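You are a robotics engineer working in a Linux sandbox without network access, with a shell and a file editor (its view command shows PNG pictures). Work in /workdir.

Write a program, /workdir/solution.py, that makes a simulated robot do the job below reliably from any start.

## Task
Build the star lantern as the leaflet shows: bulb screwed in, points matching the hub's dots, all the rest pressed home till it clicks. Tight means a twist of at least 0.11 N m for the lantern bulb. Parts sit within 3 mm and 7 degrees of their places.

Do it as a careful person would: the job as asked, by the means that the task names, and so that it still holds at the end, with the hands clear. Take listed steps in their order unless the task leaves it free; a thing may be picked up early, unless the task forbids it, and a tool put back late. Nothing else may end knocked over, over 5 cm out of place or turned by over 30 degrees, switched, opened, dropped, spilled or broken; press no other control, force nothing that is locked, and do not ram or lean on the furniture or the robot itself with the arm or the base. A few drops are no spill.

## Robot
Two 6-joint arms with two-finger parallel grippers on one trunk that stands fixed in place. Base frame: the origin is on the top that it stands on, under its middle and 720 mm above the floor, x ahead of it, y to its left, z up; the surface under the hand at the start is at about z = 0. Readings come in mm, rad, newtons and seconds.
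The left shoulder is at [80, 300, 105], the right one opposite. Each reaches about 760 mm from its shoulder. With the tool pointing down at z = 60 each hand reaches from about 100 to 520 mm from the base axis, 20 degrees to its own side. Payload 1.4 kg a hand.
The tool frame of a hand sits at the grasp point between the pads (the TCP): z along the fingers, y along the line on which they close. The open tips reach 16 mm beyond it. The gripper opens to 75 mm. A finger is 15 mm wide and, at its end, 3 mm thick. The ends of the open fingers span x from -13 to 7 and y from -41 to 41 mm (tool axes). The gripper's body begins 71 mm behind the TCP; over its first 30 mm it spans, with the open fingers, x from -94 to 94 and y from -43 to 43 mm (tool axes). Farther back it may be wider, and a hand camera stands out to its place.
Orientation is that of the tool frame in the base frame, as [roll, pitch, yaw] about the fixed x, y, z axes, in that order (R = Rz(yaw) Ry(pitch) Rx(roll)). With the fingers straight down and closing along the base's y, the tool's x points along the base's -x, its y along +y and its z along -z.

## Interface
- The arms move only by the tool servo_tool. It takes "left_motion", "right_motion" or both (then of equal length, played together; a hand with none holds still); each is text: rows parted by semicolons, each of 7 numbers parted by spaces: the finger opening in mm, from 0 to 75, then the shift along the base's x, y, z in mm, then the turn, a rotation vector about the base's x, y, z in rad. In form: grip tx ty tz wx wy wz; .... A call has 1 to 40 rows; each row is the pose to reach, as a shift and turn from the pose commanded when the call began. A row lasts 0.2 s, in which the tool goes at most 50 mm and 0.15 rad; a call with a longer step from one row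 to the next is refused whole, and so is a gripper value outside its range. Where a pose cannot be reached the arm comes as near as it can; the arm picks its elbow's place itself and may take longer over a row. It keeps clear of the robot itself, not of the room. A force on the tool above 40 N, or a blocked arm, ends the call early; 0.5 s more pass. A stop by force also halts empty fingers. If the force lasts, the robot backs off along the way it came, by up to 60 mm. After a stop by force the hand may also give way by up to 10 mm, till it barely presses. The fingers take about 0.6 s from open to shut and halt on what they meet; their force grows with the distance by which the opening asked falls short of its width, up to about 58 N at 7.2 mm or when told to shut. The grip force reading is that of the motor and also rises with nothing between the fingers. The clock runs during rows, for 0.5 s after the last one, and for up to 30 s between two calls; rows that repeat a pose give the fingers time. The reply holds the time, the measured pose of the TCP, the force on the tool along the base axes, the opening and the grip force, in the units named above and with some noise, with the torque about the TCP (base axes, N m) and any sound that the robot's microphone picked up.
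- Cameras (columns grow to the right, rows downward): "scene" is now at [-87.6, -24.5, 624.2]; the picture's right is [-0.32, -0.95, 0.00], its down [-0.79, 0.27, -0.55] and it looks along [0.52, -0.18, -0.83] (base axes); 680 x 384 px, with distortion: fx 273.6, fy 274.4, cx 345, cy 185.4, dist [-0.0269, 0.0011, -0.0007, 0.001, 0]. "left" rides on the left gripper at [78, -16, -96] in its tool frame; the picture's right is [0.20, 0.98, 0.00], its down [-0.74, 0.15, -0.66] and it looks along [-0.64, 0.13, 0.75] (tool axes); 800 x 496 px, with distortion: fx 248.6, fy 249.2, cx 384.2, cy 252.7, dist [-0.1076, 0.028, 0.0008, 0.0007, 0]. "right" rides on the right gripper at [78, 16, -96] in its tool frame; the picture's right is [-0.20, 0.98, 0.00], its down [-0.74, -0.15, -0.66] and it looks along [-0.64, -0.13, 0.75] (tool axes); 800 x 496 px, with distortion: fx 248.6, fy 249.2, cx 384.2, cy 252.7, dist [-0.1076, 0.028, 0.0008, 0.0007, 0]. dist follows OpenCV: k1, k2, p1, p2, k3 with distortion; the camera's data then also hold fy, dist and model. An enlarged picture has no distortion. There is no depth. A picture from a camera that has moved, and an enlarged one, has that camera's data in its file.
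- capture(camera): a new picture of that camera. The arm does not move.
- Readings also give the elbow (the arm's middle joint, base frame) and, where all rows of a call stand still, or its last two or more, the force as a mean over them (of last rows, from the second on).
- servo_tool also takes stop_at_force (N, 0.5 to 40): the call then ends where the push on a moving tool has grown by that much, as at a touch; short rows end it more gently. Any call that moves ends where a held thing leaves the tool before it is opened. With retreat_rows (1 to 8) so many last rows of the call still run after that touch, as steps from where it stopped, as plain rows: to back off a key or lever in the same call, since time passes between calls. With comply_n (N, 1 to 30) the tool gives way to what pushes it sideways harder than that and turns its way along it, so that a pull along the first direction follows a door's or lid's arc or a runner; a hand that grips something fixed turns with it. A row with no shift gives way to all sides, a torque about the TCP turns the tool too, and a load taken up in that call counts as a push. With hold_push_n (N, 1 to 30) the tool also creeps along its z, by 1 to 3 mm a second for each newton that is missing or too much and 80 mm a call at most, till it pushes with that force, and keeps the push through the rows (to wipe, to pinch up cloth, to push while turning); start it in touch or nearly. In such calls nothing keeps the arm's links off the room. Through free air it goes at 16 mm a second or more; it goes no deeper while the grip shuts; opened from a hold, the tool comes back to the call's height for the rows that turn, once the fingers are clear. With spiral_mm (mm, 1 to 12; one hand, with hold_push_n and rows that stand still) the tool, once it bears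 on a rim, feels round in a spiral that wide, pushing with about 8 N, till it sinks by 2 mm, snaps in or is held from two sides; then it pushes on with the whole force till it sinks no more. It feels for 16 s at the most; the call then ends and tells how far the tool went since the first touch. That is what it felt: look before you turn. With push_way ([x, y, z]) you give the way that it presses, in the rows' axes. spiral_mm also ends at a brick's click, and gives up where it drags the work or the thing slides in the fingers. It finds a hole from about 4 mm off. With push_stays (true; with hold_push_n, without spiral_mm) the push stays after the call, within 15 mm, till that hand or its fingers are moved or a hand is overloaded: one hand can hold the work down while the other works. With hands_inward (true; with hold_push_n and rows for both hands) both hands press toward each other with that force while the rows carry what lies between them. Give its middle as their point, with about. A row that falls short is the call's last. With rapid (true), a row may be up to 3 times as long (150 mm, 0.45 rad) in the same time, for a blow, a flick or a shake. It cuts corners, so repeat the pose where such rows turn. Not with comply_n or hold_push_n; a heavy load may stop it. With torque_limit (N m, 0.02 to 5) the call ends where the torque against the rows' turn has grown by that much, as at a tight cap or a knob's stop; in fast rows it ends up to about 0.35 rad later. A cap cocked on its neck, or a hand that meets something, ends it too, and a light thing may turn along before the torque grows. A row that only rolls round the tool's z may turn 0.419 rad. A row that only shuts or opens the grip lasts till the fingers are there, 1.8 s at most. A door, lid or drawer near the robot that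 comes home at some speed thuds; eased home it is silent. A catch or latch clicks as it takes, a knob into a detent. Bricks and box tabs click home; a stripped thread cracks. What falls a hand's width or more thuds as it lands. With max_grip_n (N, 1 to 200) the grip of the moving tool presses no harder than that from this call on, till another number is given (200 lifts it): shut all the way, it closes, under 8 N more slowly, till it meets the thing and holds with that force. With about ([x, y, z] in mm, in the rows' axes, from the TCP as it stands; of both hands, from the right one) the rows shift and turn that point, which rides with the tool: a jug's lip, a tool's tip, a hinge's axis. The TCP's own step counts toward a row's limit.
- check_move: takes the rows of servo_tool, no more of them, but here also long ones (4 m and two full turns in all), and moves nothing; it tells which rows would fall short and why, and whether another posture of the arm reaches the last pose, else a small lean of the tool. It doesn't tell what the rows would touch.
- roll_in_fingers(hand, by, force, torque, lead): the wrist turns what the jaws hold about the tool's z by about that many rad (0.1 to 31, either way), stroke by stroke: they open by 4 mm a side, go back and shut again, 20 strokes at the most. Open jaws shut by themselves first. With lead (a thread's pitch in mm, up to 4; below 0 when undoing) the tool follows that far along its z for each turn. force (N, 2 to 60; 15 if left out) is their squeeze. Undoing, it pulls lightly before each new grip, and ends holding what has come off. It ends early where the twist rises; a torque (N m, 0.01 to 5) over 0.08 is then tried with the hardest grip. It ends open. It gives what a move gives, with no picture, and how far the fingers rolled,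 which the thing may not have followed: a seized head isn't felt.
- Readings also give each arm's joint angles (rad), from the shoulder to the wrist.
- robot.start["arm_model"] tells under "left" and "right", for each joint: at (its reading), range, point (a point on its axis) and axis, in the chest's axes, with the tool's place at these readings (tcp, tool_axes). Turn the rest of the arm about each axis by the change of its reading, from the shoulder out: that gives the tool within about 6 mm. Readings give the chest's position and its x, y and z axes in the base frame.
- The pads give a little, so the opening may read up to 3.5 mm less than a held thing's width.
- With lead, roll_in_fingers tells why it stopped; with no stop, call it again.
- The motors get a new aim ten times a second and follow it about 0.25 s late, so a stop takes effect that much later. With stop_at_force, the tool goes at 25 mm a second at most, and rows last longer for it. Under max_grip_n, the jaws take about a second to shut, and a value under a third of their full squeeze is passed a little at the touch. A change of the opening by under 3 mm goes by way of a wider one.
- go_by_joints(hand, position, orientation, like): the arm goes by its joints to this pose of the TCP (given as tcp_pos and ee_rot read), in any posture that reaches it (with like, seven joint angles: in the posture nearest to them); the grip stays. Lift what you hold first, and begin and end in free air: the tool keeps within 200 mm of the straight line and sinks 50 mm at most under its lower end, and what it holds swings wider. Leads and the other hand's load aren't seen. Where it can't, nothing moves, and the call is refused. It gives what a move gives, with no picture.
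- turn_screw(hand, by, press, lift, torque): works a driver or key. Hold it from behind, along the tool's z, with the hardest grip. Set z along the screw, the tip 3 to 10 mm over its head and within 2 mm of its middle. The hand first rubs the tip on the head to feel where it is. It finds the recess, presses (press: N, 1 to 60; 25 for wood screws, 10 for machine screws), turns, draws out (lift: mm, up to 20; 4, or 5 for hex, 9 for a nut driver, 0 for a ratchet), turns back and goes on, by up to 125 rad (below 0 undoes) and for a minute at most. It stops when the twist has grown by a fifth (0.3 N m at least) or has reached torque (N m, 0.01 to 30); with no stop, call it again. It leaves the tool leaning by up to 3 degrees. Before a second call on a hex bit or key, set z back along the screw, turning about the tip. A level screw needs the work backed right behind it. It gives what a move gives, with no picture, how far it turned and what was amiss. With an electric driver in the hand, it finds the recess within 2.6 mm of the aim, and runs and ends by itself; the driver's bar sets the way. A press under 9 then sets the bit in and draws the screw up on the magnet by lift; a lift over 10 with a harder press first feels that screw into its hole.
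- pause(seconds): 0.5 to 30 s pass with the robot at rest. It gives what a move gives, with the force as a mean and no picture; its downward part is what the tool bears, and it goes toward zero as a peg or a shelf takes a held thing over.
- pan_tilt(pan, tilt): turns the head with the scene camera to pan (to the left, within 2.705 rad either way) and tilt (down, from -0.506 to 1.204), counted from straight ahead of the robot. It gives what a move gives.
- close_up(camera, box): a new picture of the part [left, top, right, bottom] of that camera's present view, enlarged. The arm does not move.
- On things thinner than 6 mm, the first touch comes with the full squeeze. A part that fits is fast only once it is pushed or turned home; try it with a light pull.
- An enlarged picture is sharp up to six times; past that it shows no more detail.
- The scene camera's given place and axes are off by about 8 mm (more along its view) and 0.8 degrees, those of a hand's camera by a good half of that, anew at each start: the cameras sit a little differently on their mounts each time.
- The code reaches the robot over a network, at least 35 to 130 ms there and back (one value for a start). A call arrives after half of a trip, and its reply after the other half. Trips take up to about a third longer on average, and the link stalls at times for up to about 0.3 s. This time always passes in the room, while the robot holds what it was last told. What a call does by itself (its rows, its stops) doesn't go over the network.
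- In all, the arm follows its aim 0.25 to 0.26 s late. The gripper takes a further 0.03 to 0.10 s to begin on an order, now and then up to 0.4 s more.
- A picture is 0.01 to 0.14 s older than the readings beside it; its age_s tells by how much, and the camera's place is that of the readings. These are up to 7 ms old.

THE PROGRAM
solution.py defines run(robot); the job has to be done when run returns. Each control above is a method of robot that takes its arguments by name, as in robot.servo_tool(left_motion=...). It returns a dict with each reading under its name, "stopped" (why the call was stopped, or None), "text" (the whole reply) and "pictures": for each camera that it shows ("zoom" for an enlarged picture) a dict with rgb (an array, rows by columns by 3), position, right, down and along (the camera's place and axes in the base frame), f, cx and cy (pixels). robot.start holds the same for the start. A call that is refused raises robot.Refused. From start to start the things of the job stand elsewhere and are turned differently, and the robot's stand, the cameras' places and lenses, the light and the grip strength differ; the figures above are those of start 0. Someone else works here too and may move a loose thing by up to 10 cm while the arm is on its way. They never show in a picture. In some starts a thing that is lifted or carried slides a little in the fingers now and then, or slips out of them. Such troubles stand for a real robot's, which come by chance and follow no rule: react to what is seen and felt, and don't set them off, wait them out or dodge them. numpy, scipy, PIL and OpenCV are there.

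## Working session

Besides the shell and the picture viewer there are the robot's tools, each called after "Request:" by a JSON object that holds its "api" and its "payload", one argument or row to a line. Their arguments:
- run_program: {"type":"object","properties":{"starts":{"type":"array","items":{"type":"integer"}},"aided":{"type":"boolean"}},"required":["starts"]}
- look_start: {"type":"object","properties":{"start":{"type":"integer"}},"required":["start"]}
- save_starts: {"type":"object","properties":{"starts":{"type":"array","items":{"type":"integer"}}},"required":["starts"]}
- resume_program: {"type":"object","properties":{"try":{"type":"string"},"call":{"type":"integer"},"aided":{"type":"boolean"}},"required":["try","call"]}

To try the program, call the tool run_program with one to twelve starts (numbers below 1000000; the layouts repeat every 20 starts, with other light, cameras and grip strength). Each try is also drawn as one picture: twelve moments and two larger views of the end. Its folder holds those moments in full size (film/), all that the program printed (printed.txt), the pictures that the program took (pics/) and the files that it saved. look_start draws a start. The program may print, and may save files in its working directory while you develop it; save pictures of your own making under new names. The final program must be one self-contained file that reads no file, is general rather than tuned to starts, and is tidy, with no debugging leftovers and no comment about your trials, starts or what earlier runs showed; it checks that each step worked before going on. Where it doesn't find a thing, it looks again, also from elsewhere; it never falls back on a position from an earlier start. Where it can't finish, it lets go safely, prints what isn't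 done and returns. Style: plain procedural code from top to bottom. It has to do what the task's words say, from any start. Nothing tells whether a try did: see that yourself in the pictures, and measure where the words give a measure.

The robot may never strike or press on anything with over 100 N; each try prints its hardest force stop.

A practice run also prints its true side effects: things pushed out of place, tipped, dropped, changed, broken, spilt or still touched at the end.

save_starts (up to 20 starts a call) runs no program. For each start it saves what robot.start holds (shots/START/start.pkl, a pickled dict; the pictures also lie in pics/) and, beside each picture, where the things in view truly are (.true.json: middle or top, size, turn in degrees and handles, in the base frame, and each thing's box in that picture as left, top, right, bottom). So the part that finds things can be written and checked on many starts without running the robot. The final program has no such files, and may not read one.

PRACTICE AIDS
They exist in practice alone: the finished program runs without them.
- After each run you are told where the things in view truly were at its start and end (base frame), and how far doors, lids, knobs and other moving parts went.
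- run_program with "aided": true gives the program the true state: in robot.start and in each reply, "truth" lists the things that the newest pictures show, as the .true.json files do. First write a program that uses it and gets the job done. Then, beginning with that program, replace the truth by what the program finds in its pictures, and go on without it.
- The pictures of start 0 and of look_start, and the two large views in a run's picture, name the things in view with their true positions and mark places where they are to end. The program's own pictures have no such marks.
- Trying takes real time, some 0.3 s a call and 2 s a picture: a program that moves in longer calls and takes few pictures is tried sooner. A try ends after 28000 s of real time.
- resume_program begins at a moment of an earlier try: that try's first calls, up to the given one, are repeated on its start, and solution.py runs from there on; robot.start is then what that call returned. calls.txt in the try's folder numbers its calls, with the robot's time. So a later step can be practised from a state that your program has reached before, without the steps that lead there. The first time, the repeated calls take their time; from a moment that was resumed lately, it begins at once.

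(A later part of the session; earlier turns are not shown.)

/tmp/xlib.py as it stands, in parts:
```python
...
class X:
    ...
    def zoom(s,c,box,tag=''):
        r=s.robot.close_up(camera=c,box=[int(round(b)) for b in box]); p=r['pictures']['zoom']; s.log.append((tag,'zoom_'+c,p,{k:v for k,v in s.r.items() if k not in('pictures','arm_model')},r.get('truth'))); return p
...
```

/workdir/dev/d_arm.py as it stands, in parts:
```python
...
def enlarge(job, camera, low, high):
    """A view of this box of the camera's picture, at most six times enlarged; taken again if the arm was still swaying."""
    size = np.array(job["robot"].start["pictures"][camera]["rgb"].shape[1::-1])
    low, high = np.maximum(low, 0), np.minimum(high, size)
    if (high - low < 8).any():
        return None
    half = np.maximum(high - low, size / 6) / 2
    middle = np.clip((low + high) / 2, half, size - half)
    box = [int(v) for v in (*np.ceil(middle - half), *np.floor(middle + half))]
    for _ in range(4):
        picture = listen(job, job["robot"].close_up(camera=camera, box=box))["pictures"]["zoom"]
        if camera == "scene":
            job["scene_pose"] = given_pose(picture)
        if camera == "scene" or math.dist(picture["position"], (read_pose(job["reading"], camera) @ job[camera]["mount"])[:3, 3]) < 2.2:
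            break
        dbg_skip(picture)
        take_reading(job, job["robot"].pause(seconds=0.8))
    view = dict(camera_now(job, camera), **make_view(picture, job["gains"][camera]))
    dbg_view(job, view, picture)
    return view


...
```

```bash
cd /workdir/runs; for r in 039_start402 039_start408; do ls $r/pics | wc -l; ls $r/pics | tail -6; awk '{printf "%s:%s:%s ", $1, int($2), substr($4,1,1)}' $r/calls.txt | tail -c 2600; echo; done; cat 039_start408/pics/$(ls 039_start408/pics | grep json | tail -1) | head -c 1500; cat /workdir/dev/d_arm.py | sed -n 1,400p | grep -n "click\|pop" 
```

```text
412
702_zoom.json
702_zoom.png
715_zoom.json
715_zoom.png
719_zoom.json
719_zoom.png
415:599:c 416:600:s 417:601:s 418:602:s 419:602:c 420:604:s 421:605:s 422:605:c 423:606:s 424:608:s 425:608:c 426:612:s 427:615:s 428:616:s 429:616:c 430:617:s 431:620:s 432:621:s 433:622:s 434:623:s 435:623:c 436:638:s 437:641:s 438:641:c 439:654:s 440:654:c 441:656:s 442:656:c 443:657:s 444:657:c 445:659:s 446:660:s 447:660:c 448:665:s 449:665:c 450:666:s 451:667:s 452:669:s 453:670:s 454:671:s 455:673:s 456:673:c 457:685:s 458:686:c 459:687:s 460:687:c 461:689:s 462:689:c 463:690:s 464:692:s 465:692:c 466:694:s 467:694:c 468:696:s 469:696:c 470:697:s 471:698:s 472:699:s 473:700:c 474:704:s 475:704:c 476:705:s 477:707:s 478:708:s 479:709:s 480:709:c 481:718:s 482:721:s 483:721:c 484:728:s 485:728:c 486:730:s 487:730:c 488:731:s 489:731:c 490:733:s 491:734:s 492:734:c 493:737:s 494:737:c 495:739:s 496:741:s 497:742:s 498:743:s 499:745:s 500:745:c 501:752:s 502:757:s 503:757:c 504:758:s 505:759:s 506:760:s 507:760:c 508:762:s 509:762:c 510:763:s 511:763:c 512:764:s 513:766:s 514:766:c 515:771:s 516:771:c 517:773:s 518:773:c 519:775:s 520:775:s 521:777:s 522:777:c 523:781:s 524:782:c 525:783:s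 526:784:s 527:785:s 528:786:s 529:787:c 530:792:s 531:792:c 532:793:s 533:794:s 534:795:s 535:795:c 536:796:s 537:797:s 538:798:s 539:798:c 540:799:s 541:801:s 542:801:c 543:807:s 544:808:s 545:808:c 546:809:s 547:809:c 548:810:s 549:811:s 550:813:s 551:813:c 552:817:s 553:817:c 554:819:s 555:820:s 556:822:s 557:823:s 558:825:s 559:826:s 560:827:s 561:828:s 562:830:s 563:831:s 564:832:s 565:833:s 566:833:c 567:834:s 568:835:c 569:836:s 570:841:s 571:841:c 572:843:s 573:844:s 574:845:s 575:845:s 576:846:s 577:847:c 578:847:c 579:848:s 580:850:s 581:851:s 582:853:s 583:854:s 584:856:s 585:857:s 586:858:s 587:859:s 588:859:c 589:859:c 590:860:s 591:862:s 592:863:s 593:865:s 594:866:s 595:867:s 596:869:s 597:869:c 598:870:s 599:870:c 600:872:s 601:873:s 602:874:s 603:874:c 604:875:s 605:876:s 606:877:s 607:879:s 608:881:s 609:882:s 610:884:s 611:885:s 612:887:s 613:889:s 614:889:c 615:892:s 616:893:s 617:894:s 618:894:c 619:895:s 620:896:s 621:898:s 622:899:s 623:901:s 624:903:s 625:904:s 626:905:s 627:906:s 628:910:s 629:910:c 630:912:s 631:914:s 632:914:s 633:915:c 634:916:s 635:917:s 636:918:s 637:920:s 638:922:s 639:923:s 640:925:s 641:926:s 642:927:s 643:932:s 644:932:c 645:934:s 646:935:s 647:936:s 648:936:c 649:938:s 650:938:s 651:940:s 652:942:s 653:943:s 654:945:s 655:946:s 656:947:s 657:949:s 658:952:s 659:956:s 660:956:c 661:958:s 662:959:s 663:960:s 664:960:c 665:961:s 666:962:s 667:964:s 668:965:s 669:967:s 670:969:s 671:970:s 672:971:s 673:973:s 674:976:s 
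460
678_zoom.json
678_zoom.png
680_zoom.json
680_zoom.png
683_zoom.json
683_zoom.png
9:542:s 400:543:s 401:543:c 402:547:s 403:550:s 404:553:s 405:553:c 406:555:s 407:555:c 408:556:s 409:556:c 410:558:s 411:560:s 412:560:c 413:563:s 414:564:c 415:565:s 416:565:c 417:566:s 418:567:s 419:569:s 420:569:c 421:577:s 422:577:c 423:578:s 424:579:s 425:581:s 426:582:s 427:583:c 428:585:s 429:585:c 430:586:s 431:586:c 432:588:s 433:588:c 434:589:s 435:590:s 436:591:c 437:593:s 438:593:c 439:595:s 440:595:c 441:597:s 442:598:s 443:600:s 444:600:c 445:605:s 446:605:c 447:607:s 448:609:s 449:610:s 450:611:s 451:612:s 452:612:c 453:616:s 454:616:c 455:617:s 456:618:s 457:618:c 458:620:s 459:620:c 460:621:s 461:623:s 462:623:c 463:627:s 464:627:c 465:629:s 466:629:c 467:631:s 468:632:s 469:633:s 470:634:c 471:638:s 472:638:c 473:640:s 474:641:s 475:643:s 476:644:s 477:645:s 478:645:c 479:656:s 480:656:c 481:657:s 482:657:c 483:659:s 484:659:c 485:660:s 486:662:s 487:662:c 488:666:s 489:666:c 490:668:s 491:668:c 492:669:s 493:670:s 494:671:s 495:672:c 496:676:s 497:676:c 498:677:s 499:679:s 500:680:s 501:681:s 502:682:s 503:684:s 504:684:c 505:692:s 506:692:c 507:693:s 508:693:c 509:695:s 510:695:c 511:696:s 512:697:s 513:698:c 514:701:s 515:701:c 516:702:s 517:702:c 518:704:s 519:704:s 520:706:s 521:706:c 522:710:s 523:710:c 524:712:s 525:713:s 526:715:s 527:716:s 528:717:s 529:718:s 530:719:s 531:721:s 532:722:s 533:723:s 534:724:s 535:724:c 536:726:s 537:731:s 538:731:c 539:733:s 540:734:s 541:735:s 542:736:s 543:737:s 544:737:c 545:737:c 546:739:s 547:740:s 548:741:s 549:742:s 550:743:s 551:744:s 552:745:s 553:748:s 554:750:p 555:750:c 556:751:p 557:752:c 558:753:p 559:754:c 560:754:c 561:756:p 562:756:c 563:758:p 564:758:c 565:760:p 566:760:c 567:763:p 568:763:c 569:765:p 570:765:c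 571:767:s 572:767:c 573:769:s 574:769:c 575:771:s 576:771:c 577:772:s 578:772:c 579:776:s 580:776:c 581:778:s 582:778:c 583:780:s 584:780:c 585:782:s 586:782:c 587:782:c 588:785:s 589:785:c 590:787:s 591:787:c 592:789:s 593:789:c 594:791:s 595:793:s 596:794:s 597:794:c 598:796:s 599:796:c 600:798:s 601:798:c 602:800:s 603:800:c 604:802:s 605:802:c 606:804:s 607:804:c 608:806:s 609:808:s 610:808:c 611:810:s 612:810:c 613:811:s 614:812:c 615:813:s 616:813:c 617:815:s 618:815:c 619:817:s 620:817:c 621:819:s 622:819:c 623:821:s 624:821:c 625:821:c 626:832:s 627:832:c 628:841:s 629:849:s 630:849:c 631:860:s 632:869:s 633:878:s 634:888:s 635:896:s 636:906:s 637:915:s 638:925:s 639:934:s 640:944:s 641:954:s 642:963:s 643:973:s 644:983:s 645:993:s 646:1004:s 647:1014:s 648:1025:s 649:1036:s 650:1047:s 651:1057:s 652:1068:s 653:1079:s 654:1090:s 655:1101:s 656:1111:s 657:1114:s 
{"position": [168.5, -194.4, 196.6], "right": [0.9316, 0.3623, -0.0291], "down": [0.2864, -0.6824, 0.6725], "along": [0.2238, -0.6349, -0.7395], "f": 763.6, "cx": 519.3, "cy": 463.7, "age_s": 0.03}149:    """Counts the parts that are heard to click home, less those that pop out again."""
150:    for sound in re.findall("snap|click|pop", " ".join(re.findall("^heard.*", reply["text"], re.M))):
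151:        job["fast"] = sound != "pop"
152:        job["clicks"] += 1 if job["fast"] else -1
```

View /workdir/runs/039_start408/film.png

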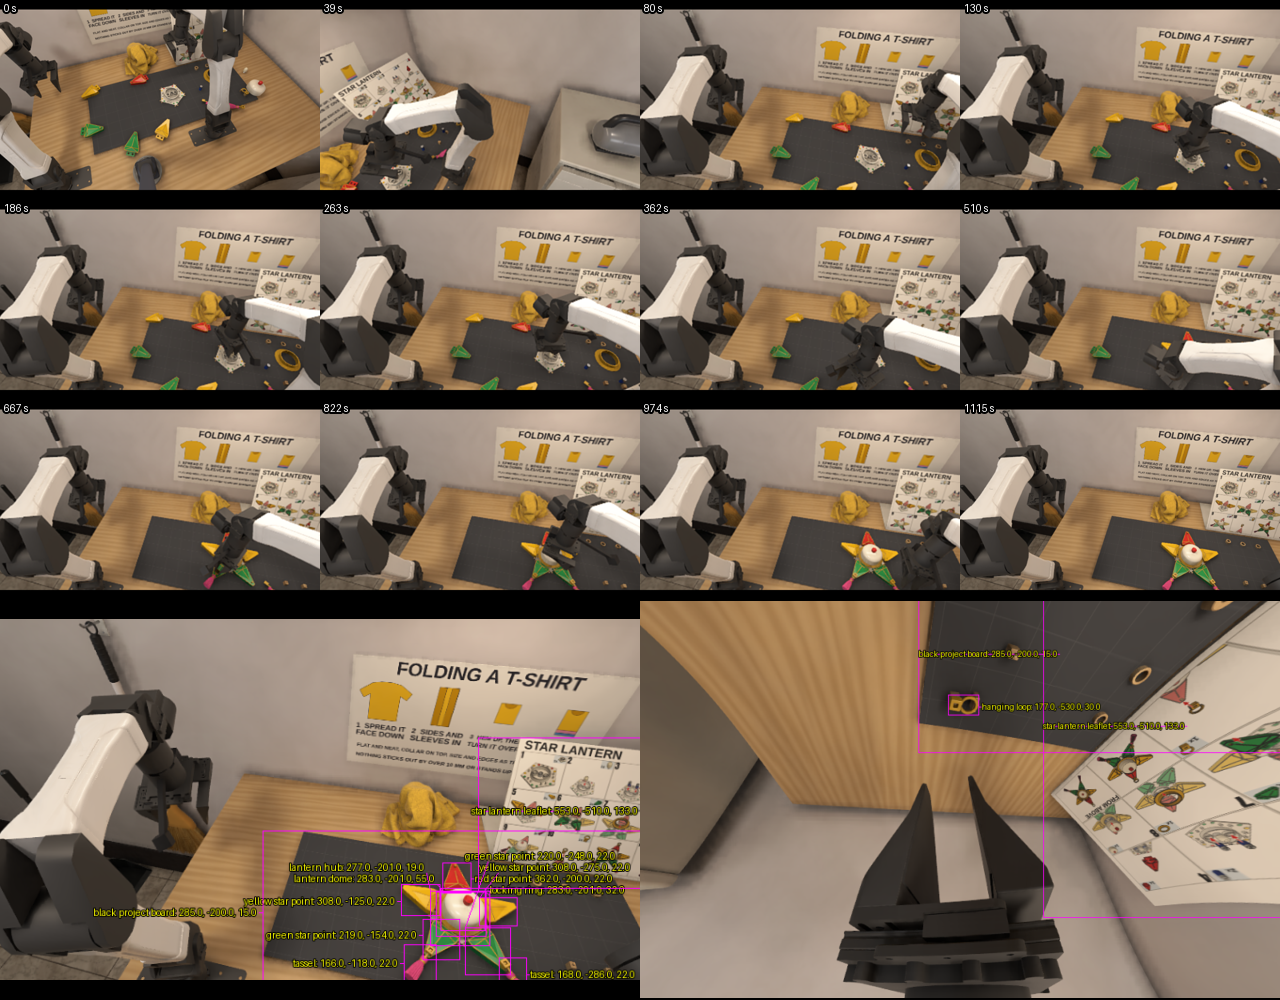

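```bash
cd /workdir/runs; cat > /workdir/dev/mz.py <<'EOF'
import sys,glob,cv2,numpy as np,os
run,a,b=sys.argv[1],int(sys.argv[2]),int(sys.argv[3]); out=sys.argv[4] if len(sys.argv)>4 else 'a'
calls=[l.split() for l in open('/workdir/runs/%s/calls.txt'%run)]
cu=[int(c[0]) for c in calls if c[-1]=='close_up']
F=sorted(glob.glob('/workdir/runs/%s/pics/*zoom.png'%run),key=lambda f:int(os.path.basename(f).split('_')[0]))
print(len(cu),len(F))
ims=[]
for c,f in zip(cu[::-1],F[::-1]):
    if a<=c<=b:
        i=cv2.imread(f); s=min(480/i.shape[1],300/i.shape[0]); i=cv2.resize(i,None,fx=s,fy=s,interpolation=cv2.INTER_AREA); i=cv2.copyMakeBorder(i,0,301-i.shape[0],0,481-i.shape[1],0); cv2.putText(i,str(c),(4,22),0,.7,(0,255,255),2); ims.append(i)
ims=ims[::-1]
while len(ims)%4: ims.append(ims[0]*0)
cv2.imwrite('/workdir/pics/%s.png'%out,np.vstack([np.hstack(ims[i:i+4]) for i in range(0,len(ims),4)]))
EOF
python3 /workdir/dev/mz.py 039_start408 488 562 a; python3 /workdir/dev/mz.py 039_start402 535 674 b; sed -n 140,175p /workdir/dev/d_arm.py
```

```text
227 227
203 203
def tool(job, hand):
    return true_tool(hand, joints(job, hand), job["cal"])


def gap(job, hand):
    return job["reading"][hand + "_finger_gap"]


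def listen(job, reply):
    """Counts the parts that are heard to click home, less those that pop out again."""
    for sound in re.findall("snap|click|pop", " ".join(re.findall("^heard.*", reply["text"], re.M))):
        job["fast"] = sound != "pop"
        job["clicks"] += 1 if job["fast"] else -1
    dbg_reading(job, reply)
    return reply


def take_reading(job, reading):
    job["reading"] = listen(job, reading)
    return reading


def play_rows(job, hand, aims, grip=None, **options):
    """Commands a row of joint aims, and tells whether it ran to its end. The commanded pose is kept as its lead over
    the readings."""
    arm = job[hand]
    grips = np.broadcast_to(np.clip(arm["grip"] if grip is None else grip, 0, 75), len(aims))
    before = joints(job, hand)
    origin = tool_at(hand, before + arm["lead"])
    rows = []
    for aim, opening in zip(aims, grips):
        T = tool_at(hand, aim)
        rows.append(" ".join("%.4f" % v for v in (opening, *(T[:3, 3] - origin[:3, 3]), *turn_of(T @ inv(origin)))))
    try:
        reading = take_reading(job, job["robot"].servo_tool(**{hand + "_motion": ";".join(rows)}, **options))
    except job["robot"].Refused:
```

View /workdir/pics/a.png

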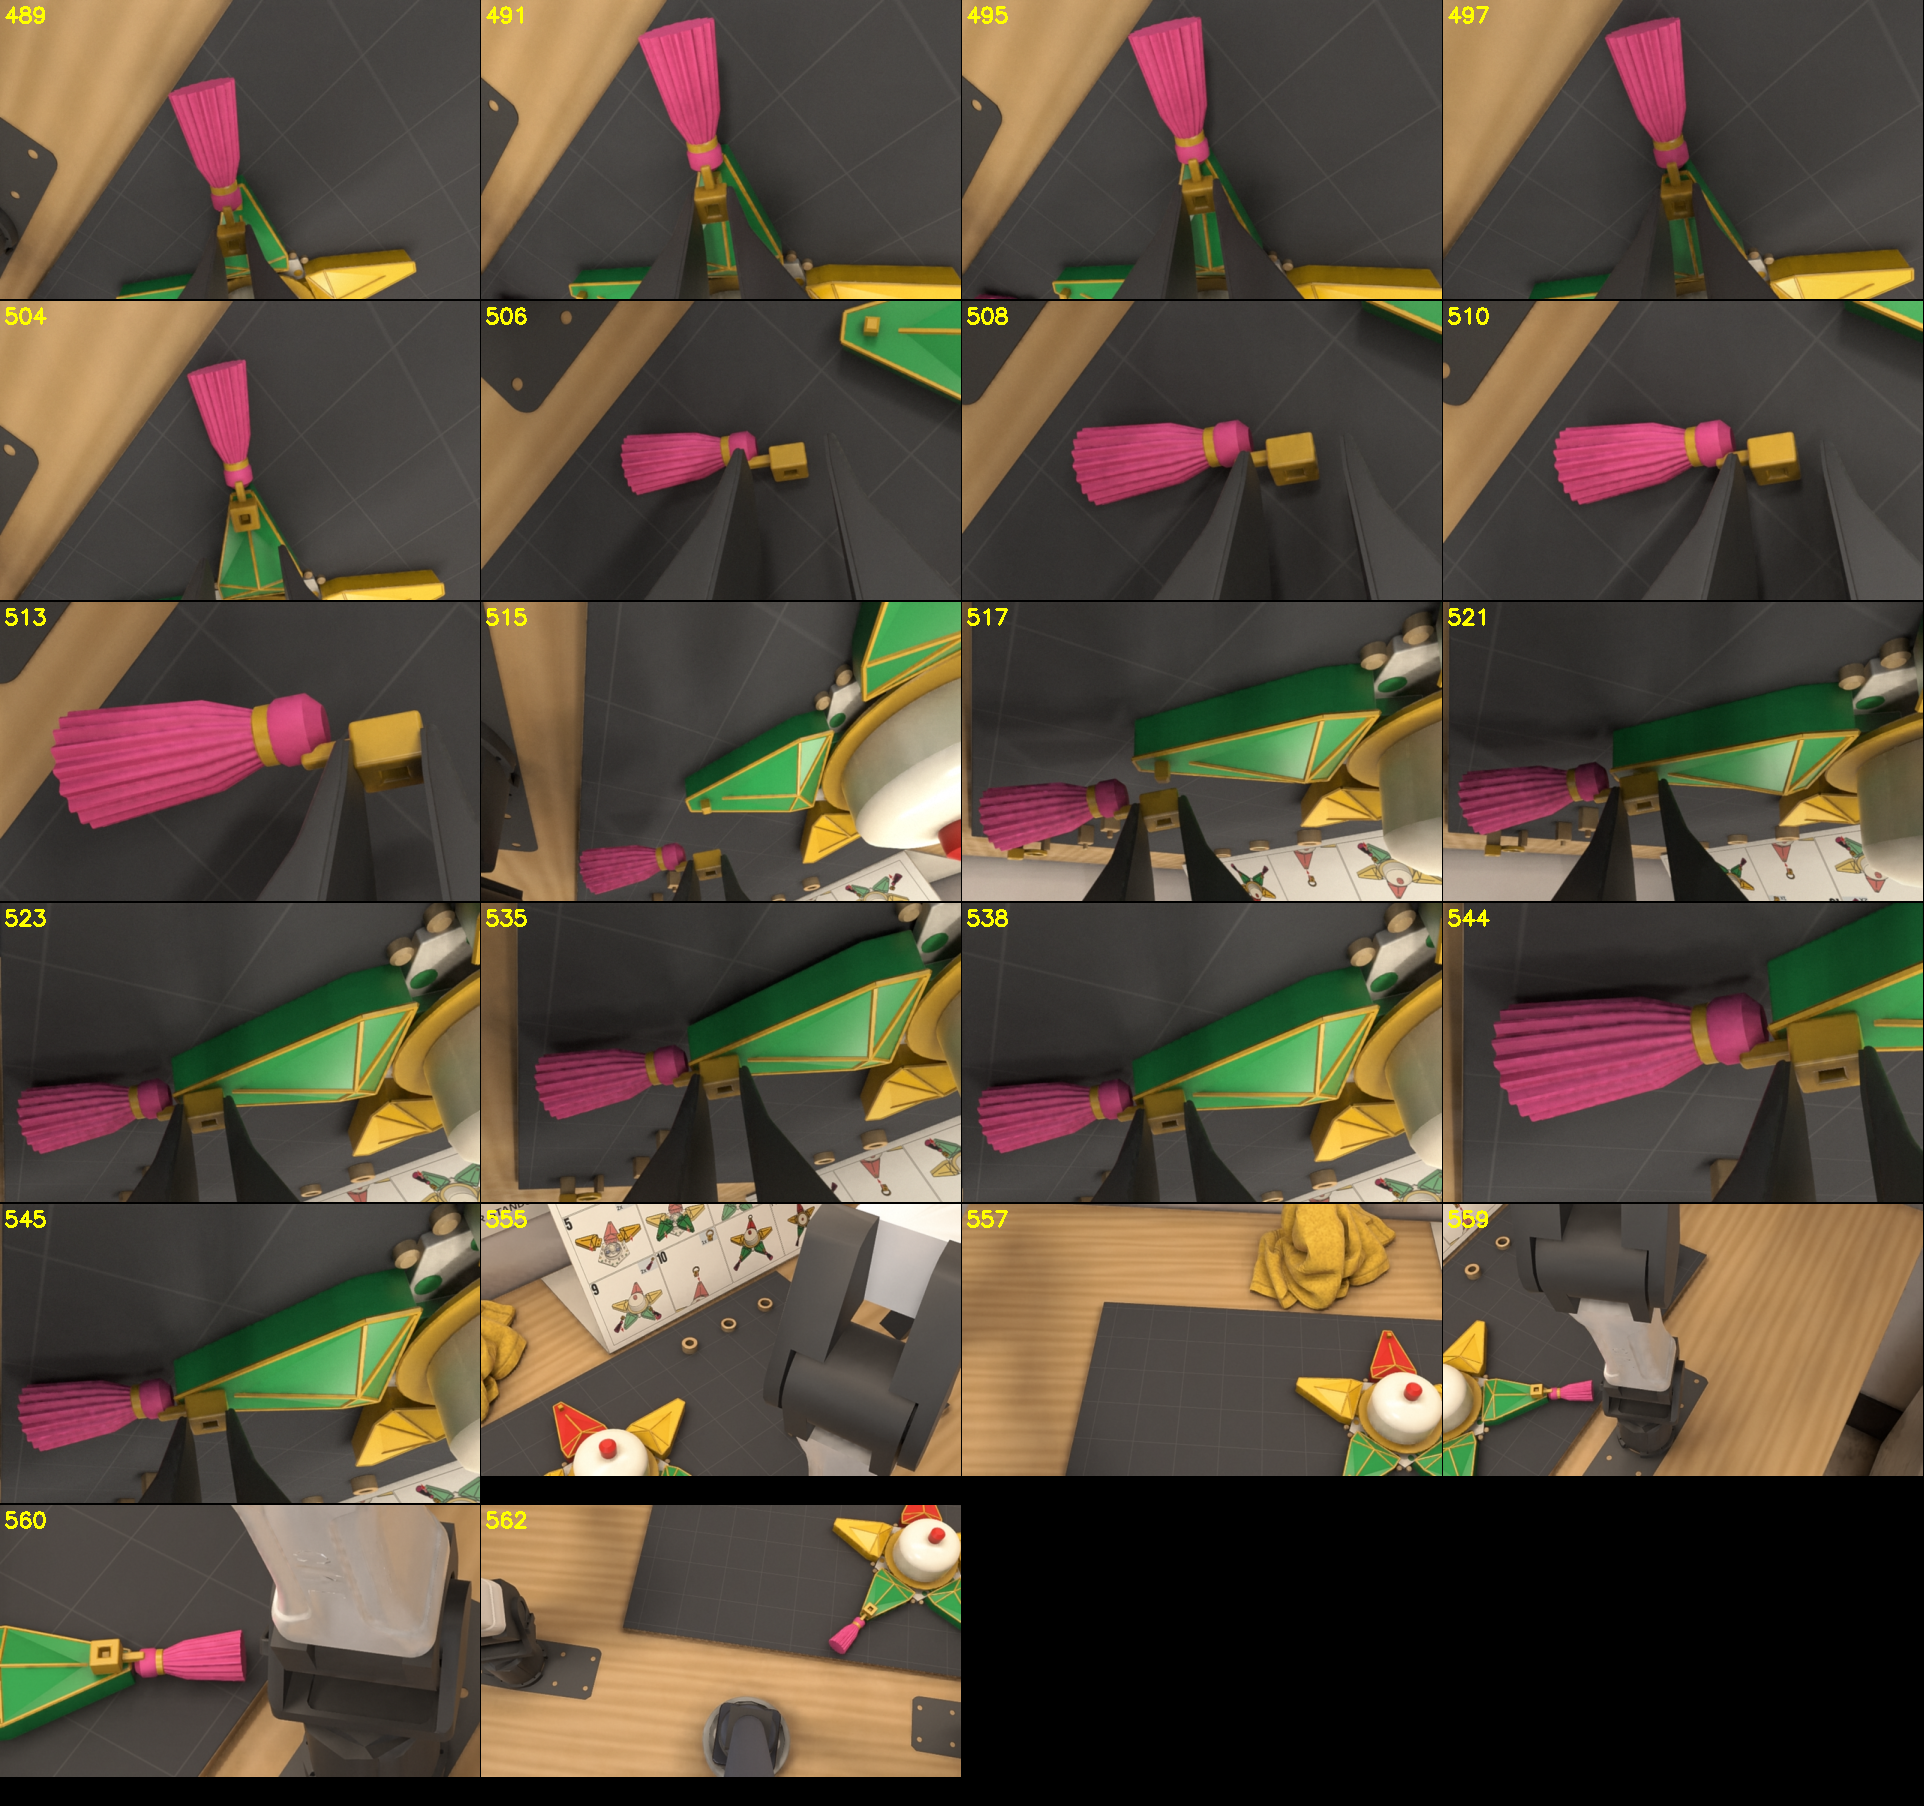

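View /workdir/pics/b.png

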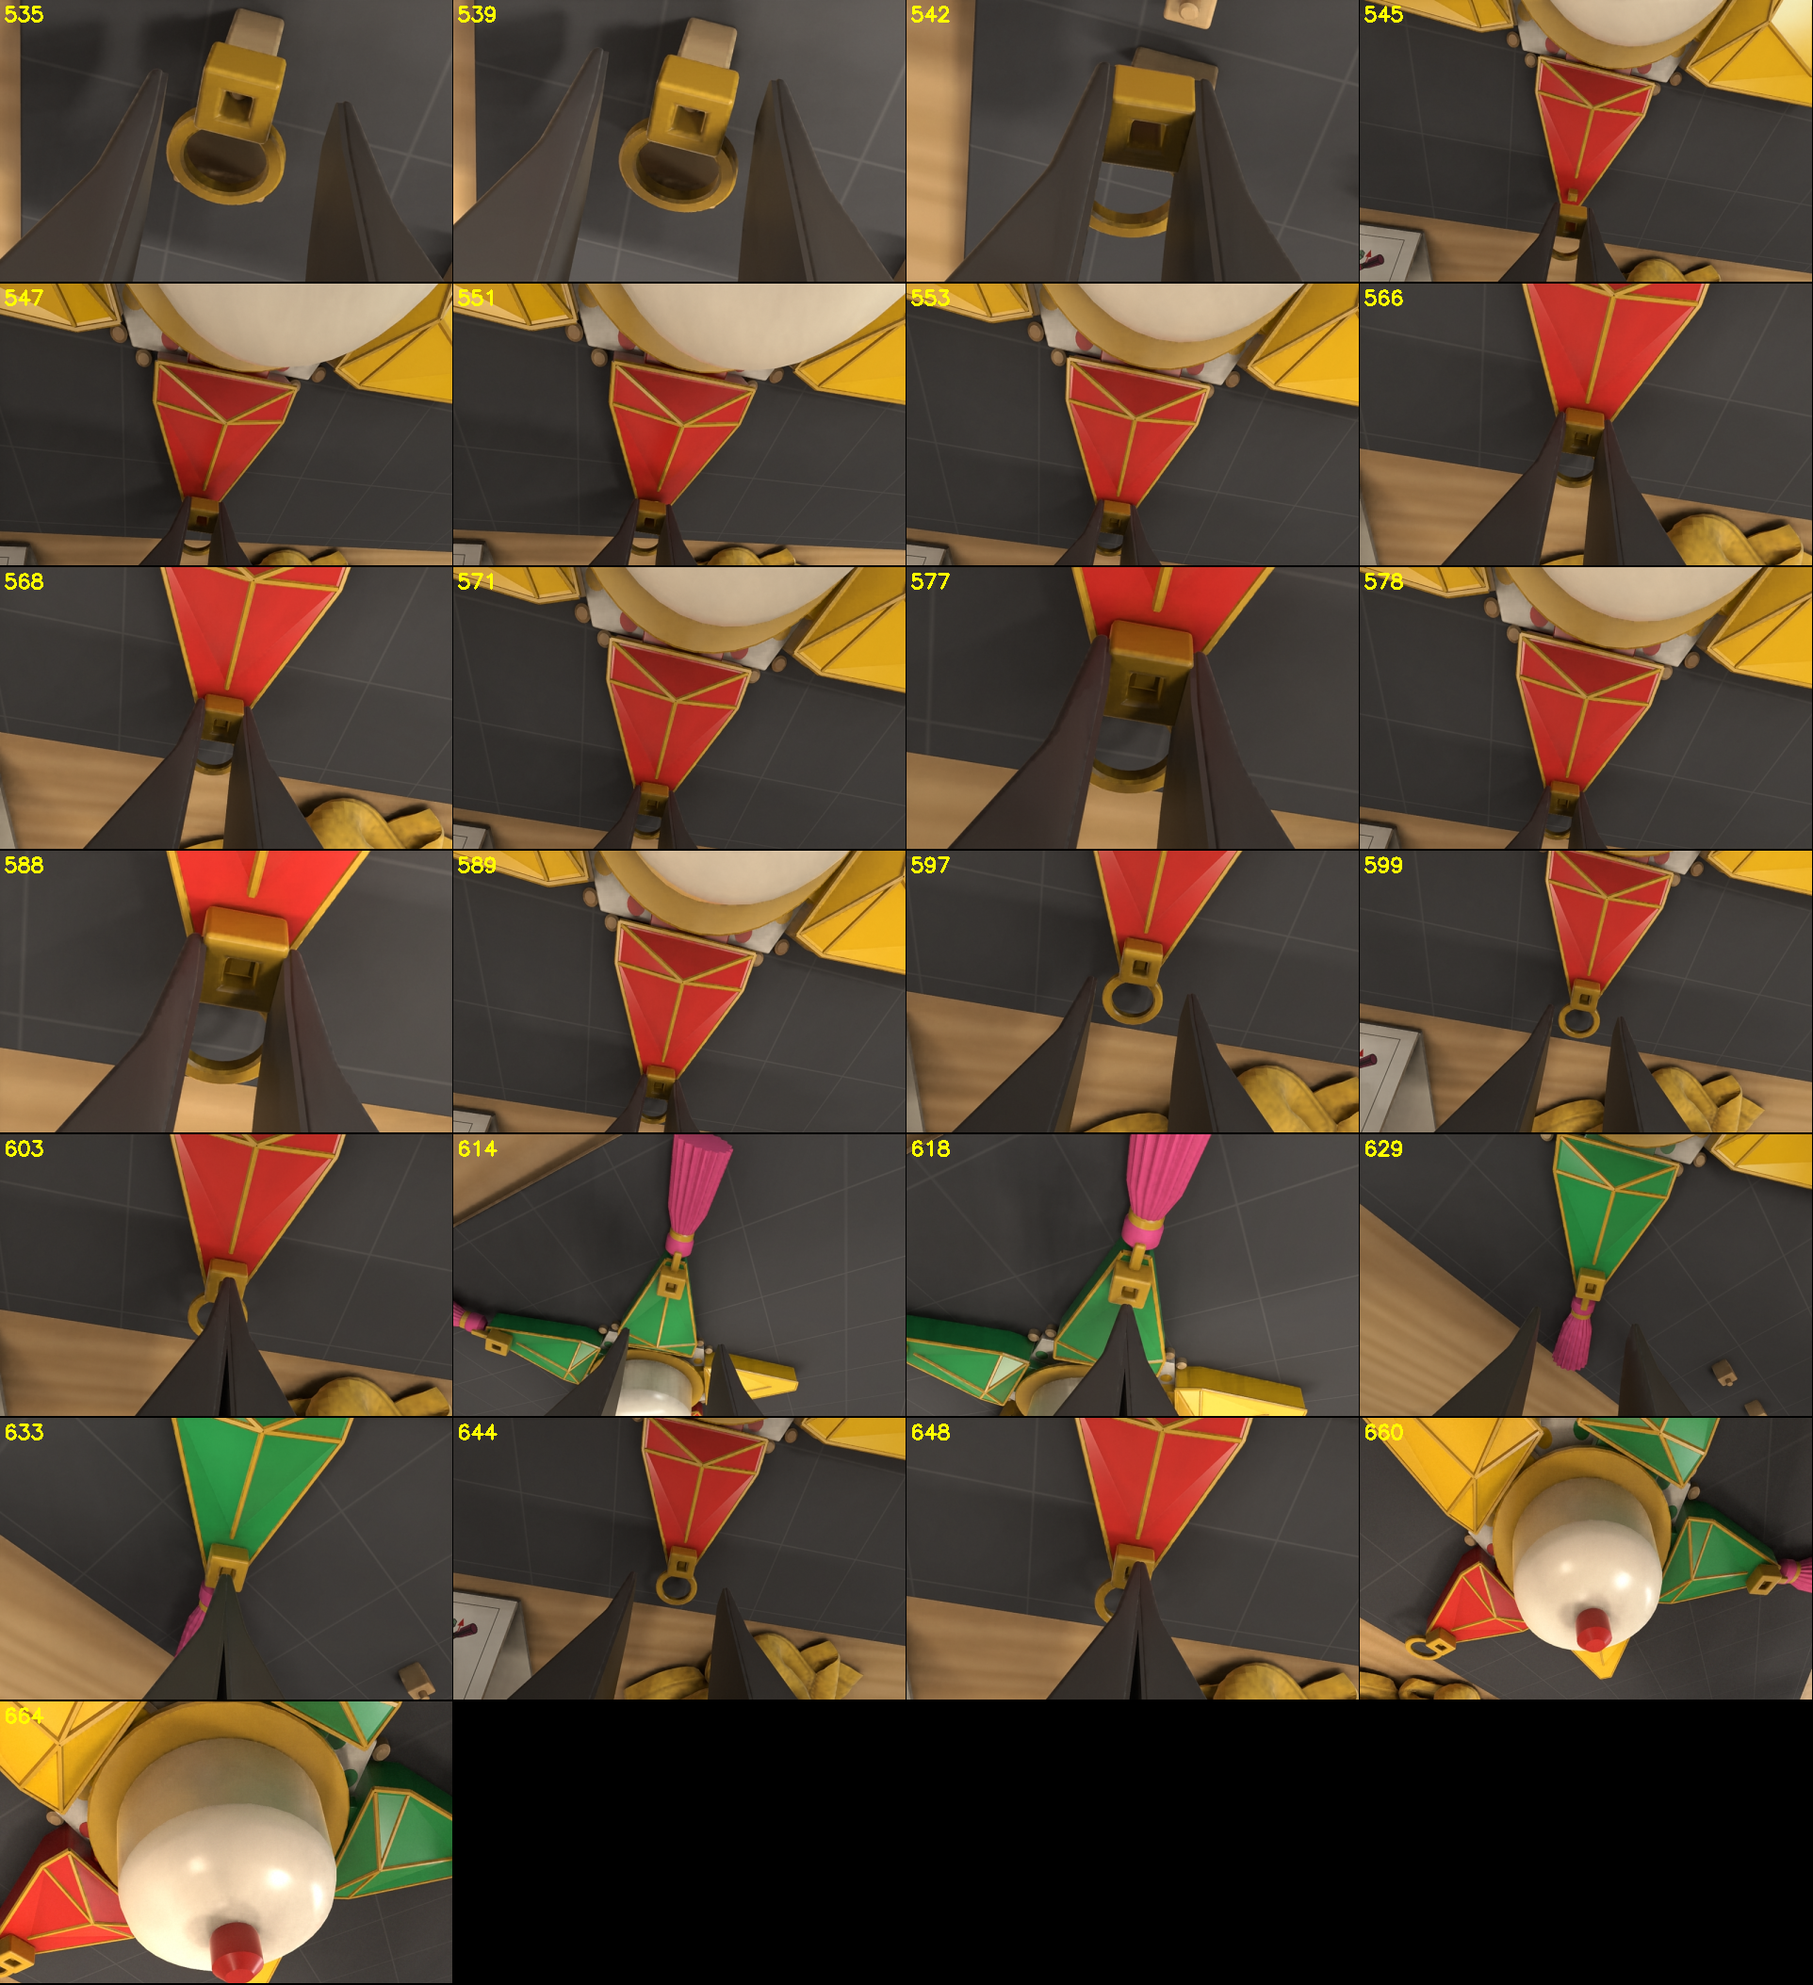

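```bash
cd /workdir/dev; grep -n 'robot"\]\.' [a-h]*_*.py | grep -v "^e[0-9]" | cut -c1-200; cat hooks.py | sed -n 1,56p; cd ../runs; cat 03[4-7]*/log.txt | grep -i "heard" | sed 's/.*heard/heard/' | sed 's/[0-9.]\+/N/g' | sort | uniq -c | sort -rn | head -20; grep -c "ON TOP" 03[6-7]*/log.txt | grep -v ":0"
```

```text
d_arm.py:174:        reading = take_reading(job, job["robot"].servo_tool(**{hand + "_motion": ";".join(rows)}, **options))
d_arm.py:175:    except job["robot"].Refused:
d_arm.py:273:    size = np.array(job["robot"].start["pictures"][camera]["rgb"].shape[1::-1])
d_arm.py:281:        picture = listen(job, job["robot"].close_up(camera=camera, box=box))["pictures"]["zoom"]
d_arm.py:287:        take_reading(job, job["robot"].pause(seconds=0.8))
d_arm.py:295:    lens = job["robot"].start["pictures"][camera]
d_arm.py:309:    lens = job["robot"].start["pictures"]["scene"]
d_arm.py:311:    take_reading(job, job["robot"].pan_tilt(pan=math.atan2(y, x), tilt=min(1.2, math.atan2(-z, math.hypot(x, y)))))
final_A.py:664:        reading = take_reading(job, job["robot"].servo_tool(**{hand + "_motion": ";".join(rows)}, **options))
final_A.py:665:    except job["robot"].Refused:
final_A.py:761:    size = np.array(job["robot"].start["pictures"][camera]["rgb"].shape[1::-1])
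final_A.py:769:        picture = listen(job, job["robot"].close_up(camera=camera, box=box))["pictures"]["zoom"]
final_A.py:774:        take_reading(job, job["robot"].pause(seconds=0.8))
final_A.py:781:    lens = job["robot"].start["pictures"][camera]
final_A.py:795:    lens = job["robot"].start["pictures"]["scene"]
final_A.py:797:    take_reading(job, job["robot"].pan_tilt(pan=math.atan2(y, x), tilt=min(1.2, math.atan2(-z, math.hypot(x, y)))))
import os, pickle, time, traceback
np.set_printoptions(suppress=True, linewidth=200)
DBG = dict(n=0, calls=0, view=None, im=None, t0=time.time(), views=[], job=None, truth=None)
STD = ("time", "stops so far", "left_", "right_", "left joints allow", "right joints allow", "chest", "head pan", "truth")
def dbg_note(*a):
    job = DBG["job"]
    with open("log.txt", "a") as f:
        print("[%d %.0fs p%d]" % (DBG["calls"], job["reading"]["time"] if job else 0, DBG["n"]), *a, file=f)
def dbg_reading(job, reading):
    DBG["job"] = job
    if "left_ft_force" not in reading:
        if "heard" in reading["text"]: dbg_note("TEXT(zoom)", reading["text"][:400])
        return
    extra = [l for l in reading["text"].splitlines() if l.strip() and not l.startswith(STD)]
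    if extra or reading.get("stopped"):
        dbg_note("TEXT", reading.get("stopped"), " | ".join(extra)[:400], reading["left_ft_force"], reading["right_ft_force"])
def dbg_flush():
    if DBG["im"] is not None:
        os.makedirs("ov", exist_ok=True)
        im = DBG["im"]
        if DBG["last"] is not None:
            for mesh, T, covers, q in DBG["last"].values():
                L = outline(DBG["view"], mesh, T, covers, count=300)
                for u in pixels(DBG["view"], apply(T, L["spots"])):
                    cv2.circle(im, tuple(int(round(v * 8)) for v in u), 8, (255, 255, 0) if q > .4 else (0, 0, 255), -1, cv2.LINE_AA, 3)
        cv2.imwrite("ov/%03d.jpg" % DBG["n"], im, [cv2.IMWRITE_JPEG_QUALITY, 85])
        DBG["im"] = None
def dbg_view(job, view, picture):
    dbg_flush()
    DBG.update(job=job, n=DBG["n"] + 1, view=view, im=view["rgb"][..., ::-1].copy(), last={})
    DBG["views"].append(dict({k: v for k, v in view.items() if k not in ("rgb", "tone", "maps")}, n=DBG["n"], calls=DBG["calls"], truth=DBG["truth"], state=pickle.dumps(dbg_state(job))))
def dbg_skip(picture):
    DBG["views"].append(dict(n=-1, camera="scene")); dbg_note("SWAY")
def dbg_state(job):
    return {k: ({a: b for a, b in v.items() if a not in ("pictures", "arm_model", "truth")} if k == "reading" else v) for k, v in job.items() if k != "robot"}
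def dbg_fit(view, mesh, T, covers, quality):
    if view is DBG["view"]:
        key = len(mesh["points"])
        if key not in DBG["last"] or DBG["last"][key][3] < quality:
            DBG["last"][key] = mesh, T, [(m, inv(view["pose"]) @ U) for m, U in covers], quality
def dbg_save():
    pickle.dump(DBG["views"], open("views.pkl", "wb"))
def dbg_checkpoint(job, tag):
    dbg_note("CHECKPOINT", tag, "real %.0f" % (time.time() - DBG["t0"]))
    pickle.dump(dict(dbg_state(job), lens={c: dict(p, rgb=np.zeros(p["rgb"].shape[:2] + (0,), np.uint8)) for c, p in job["robot"].start["pictures"].items()}), open("state_%d.pkl" % DBG["calls"], "wb"))
    dbg_save()
class Counting:
    def __init__(s, robot):
        s._r = robot; s.start = robot.start; s.Refused = robot.Refused
    def __getattr__(s, name):
        def call(**k):
            DBG["calls"] += 1
            r = getattr(s._r, name)(**k)
            if "truth" in r: DBG["truth"] = r["truth"]
            return r
        return call
     39 heard: snap [N, N, N] [N, N, N]
     20 heard: snap [N, N, N] [-N, -N, N]
     18 heard: snap [N, -N, N] [N, N, N]
     16 heard: snap [N, N, -N] [-N, -N, N]
     13 heard: snap [-N, N, N] [N, N, N]
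     11 heard: snap [N, N, N] [-N, N, N]
     11 heard: snap [N, -N, N] [-N, -N, N]
     10 heard: snap [N, N, -N] [N, N, N]
      9 heard: snap [-N, N, N] [-N, -N, N]
      8 heard: snap [N, N, N] [N, -N, N]
      8 heard: snap [N, -N, N] [N, -N, N]
      8 heard: snap [N, -N, -N] [N, N, N]
      7 heard: snap [N, -N, -N] [-N, -N, N]
      7 heard: snap [-N, N, -N] [N, N, N]
      6 heard: snap [N, -N, -N] [N, -N, N]
      5 heard: snap [N, -N, N] [-N, N, N]
      5 heard: snap [N, -N, -N] [-N, N, N]
      5 heard: snap [-N, -N, -N] [N, N, N]
      4 heard: snap [N, N, -N] [N, -N, N]
      4 heard: snap [N, N, -N] [-N, N, N]
```

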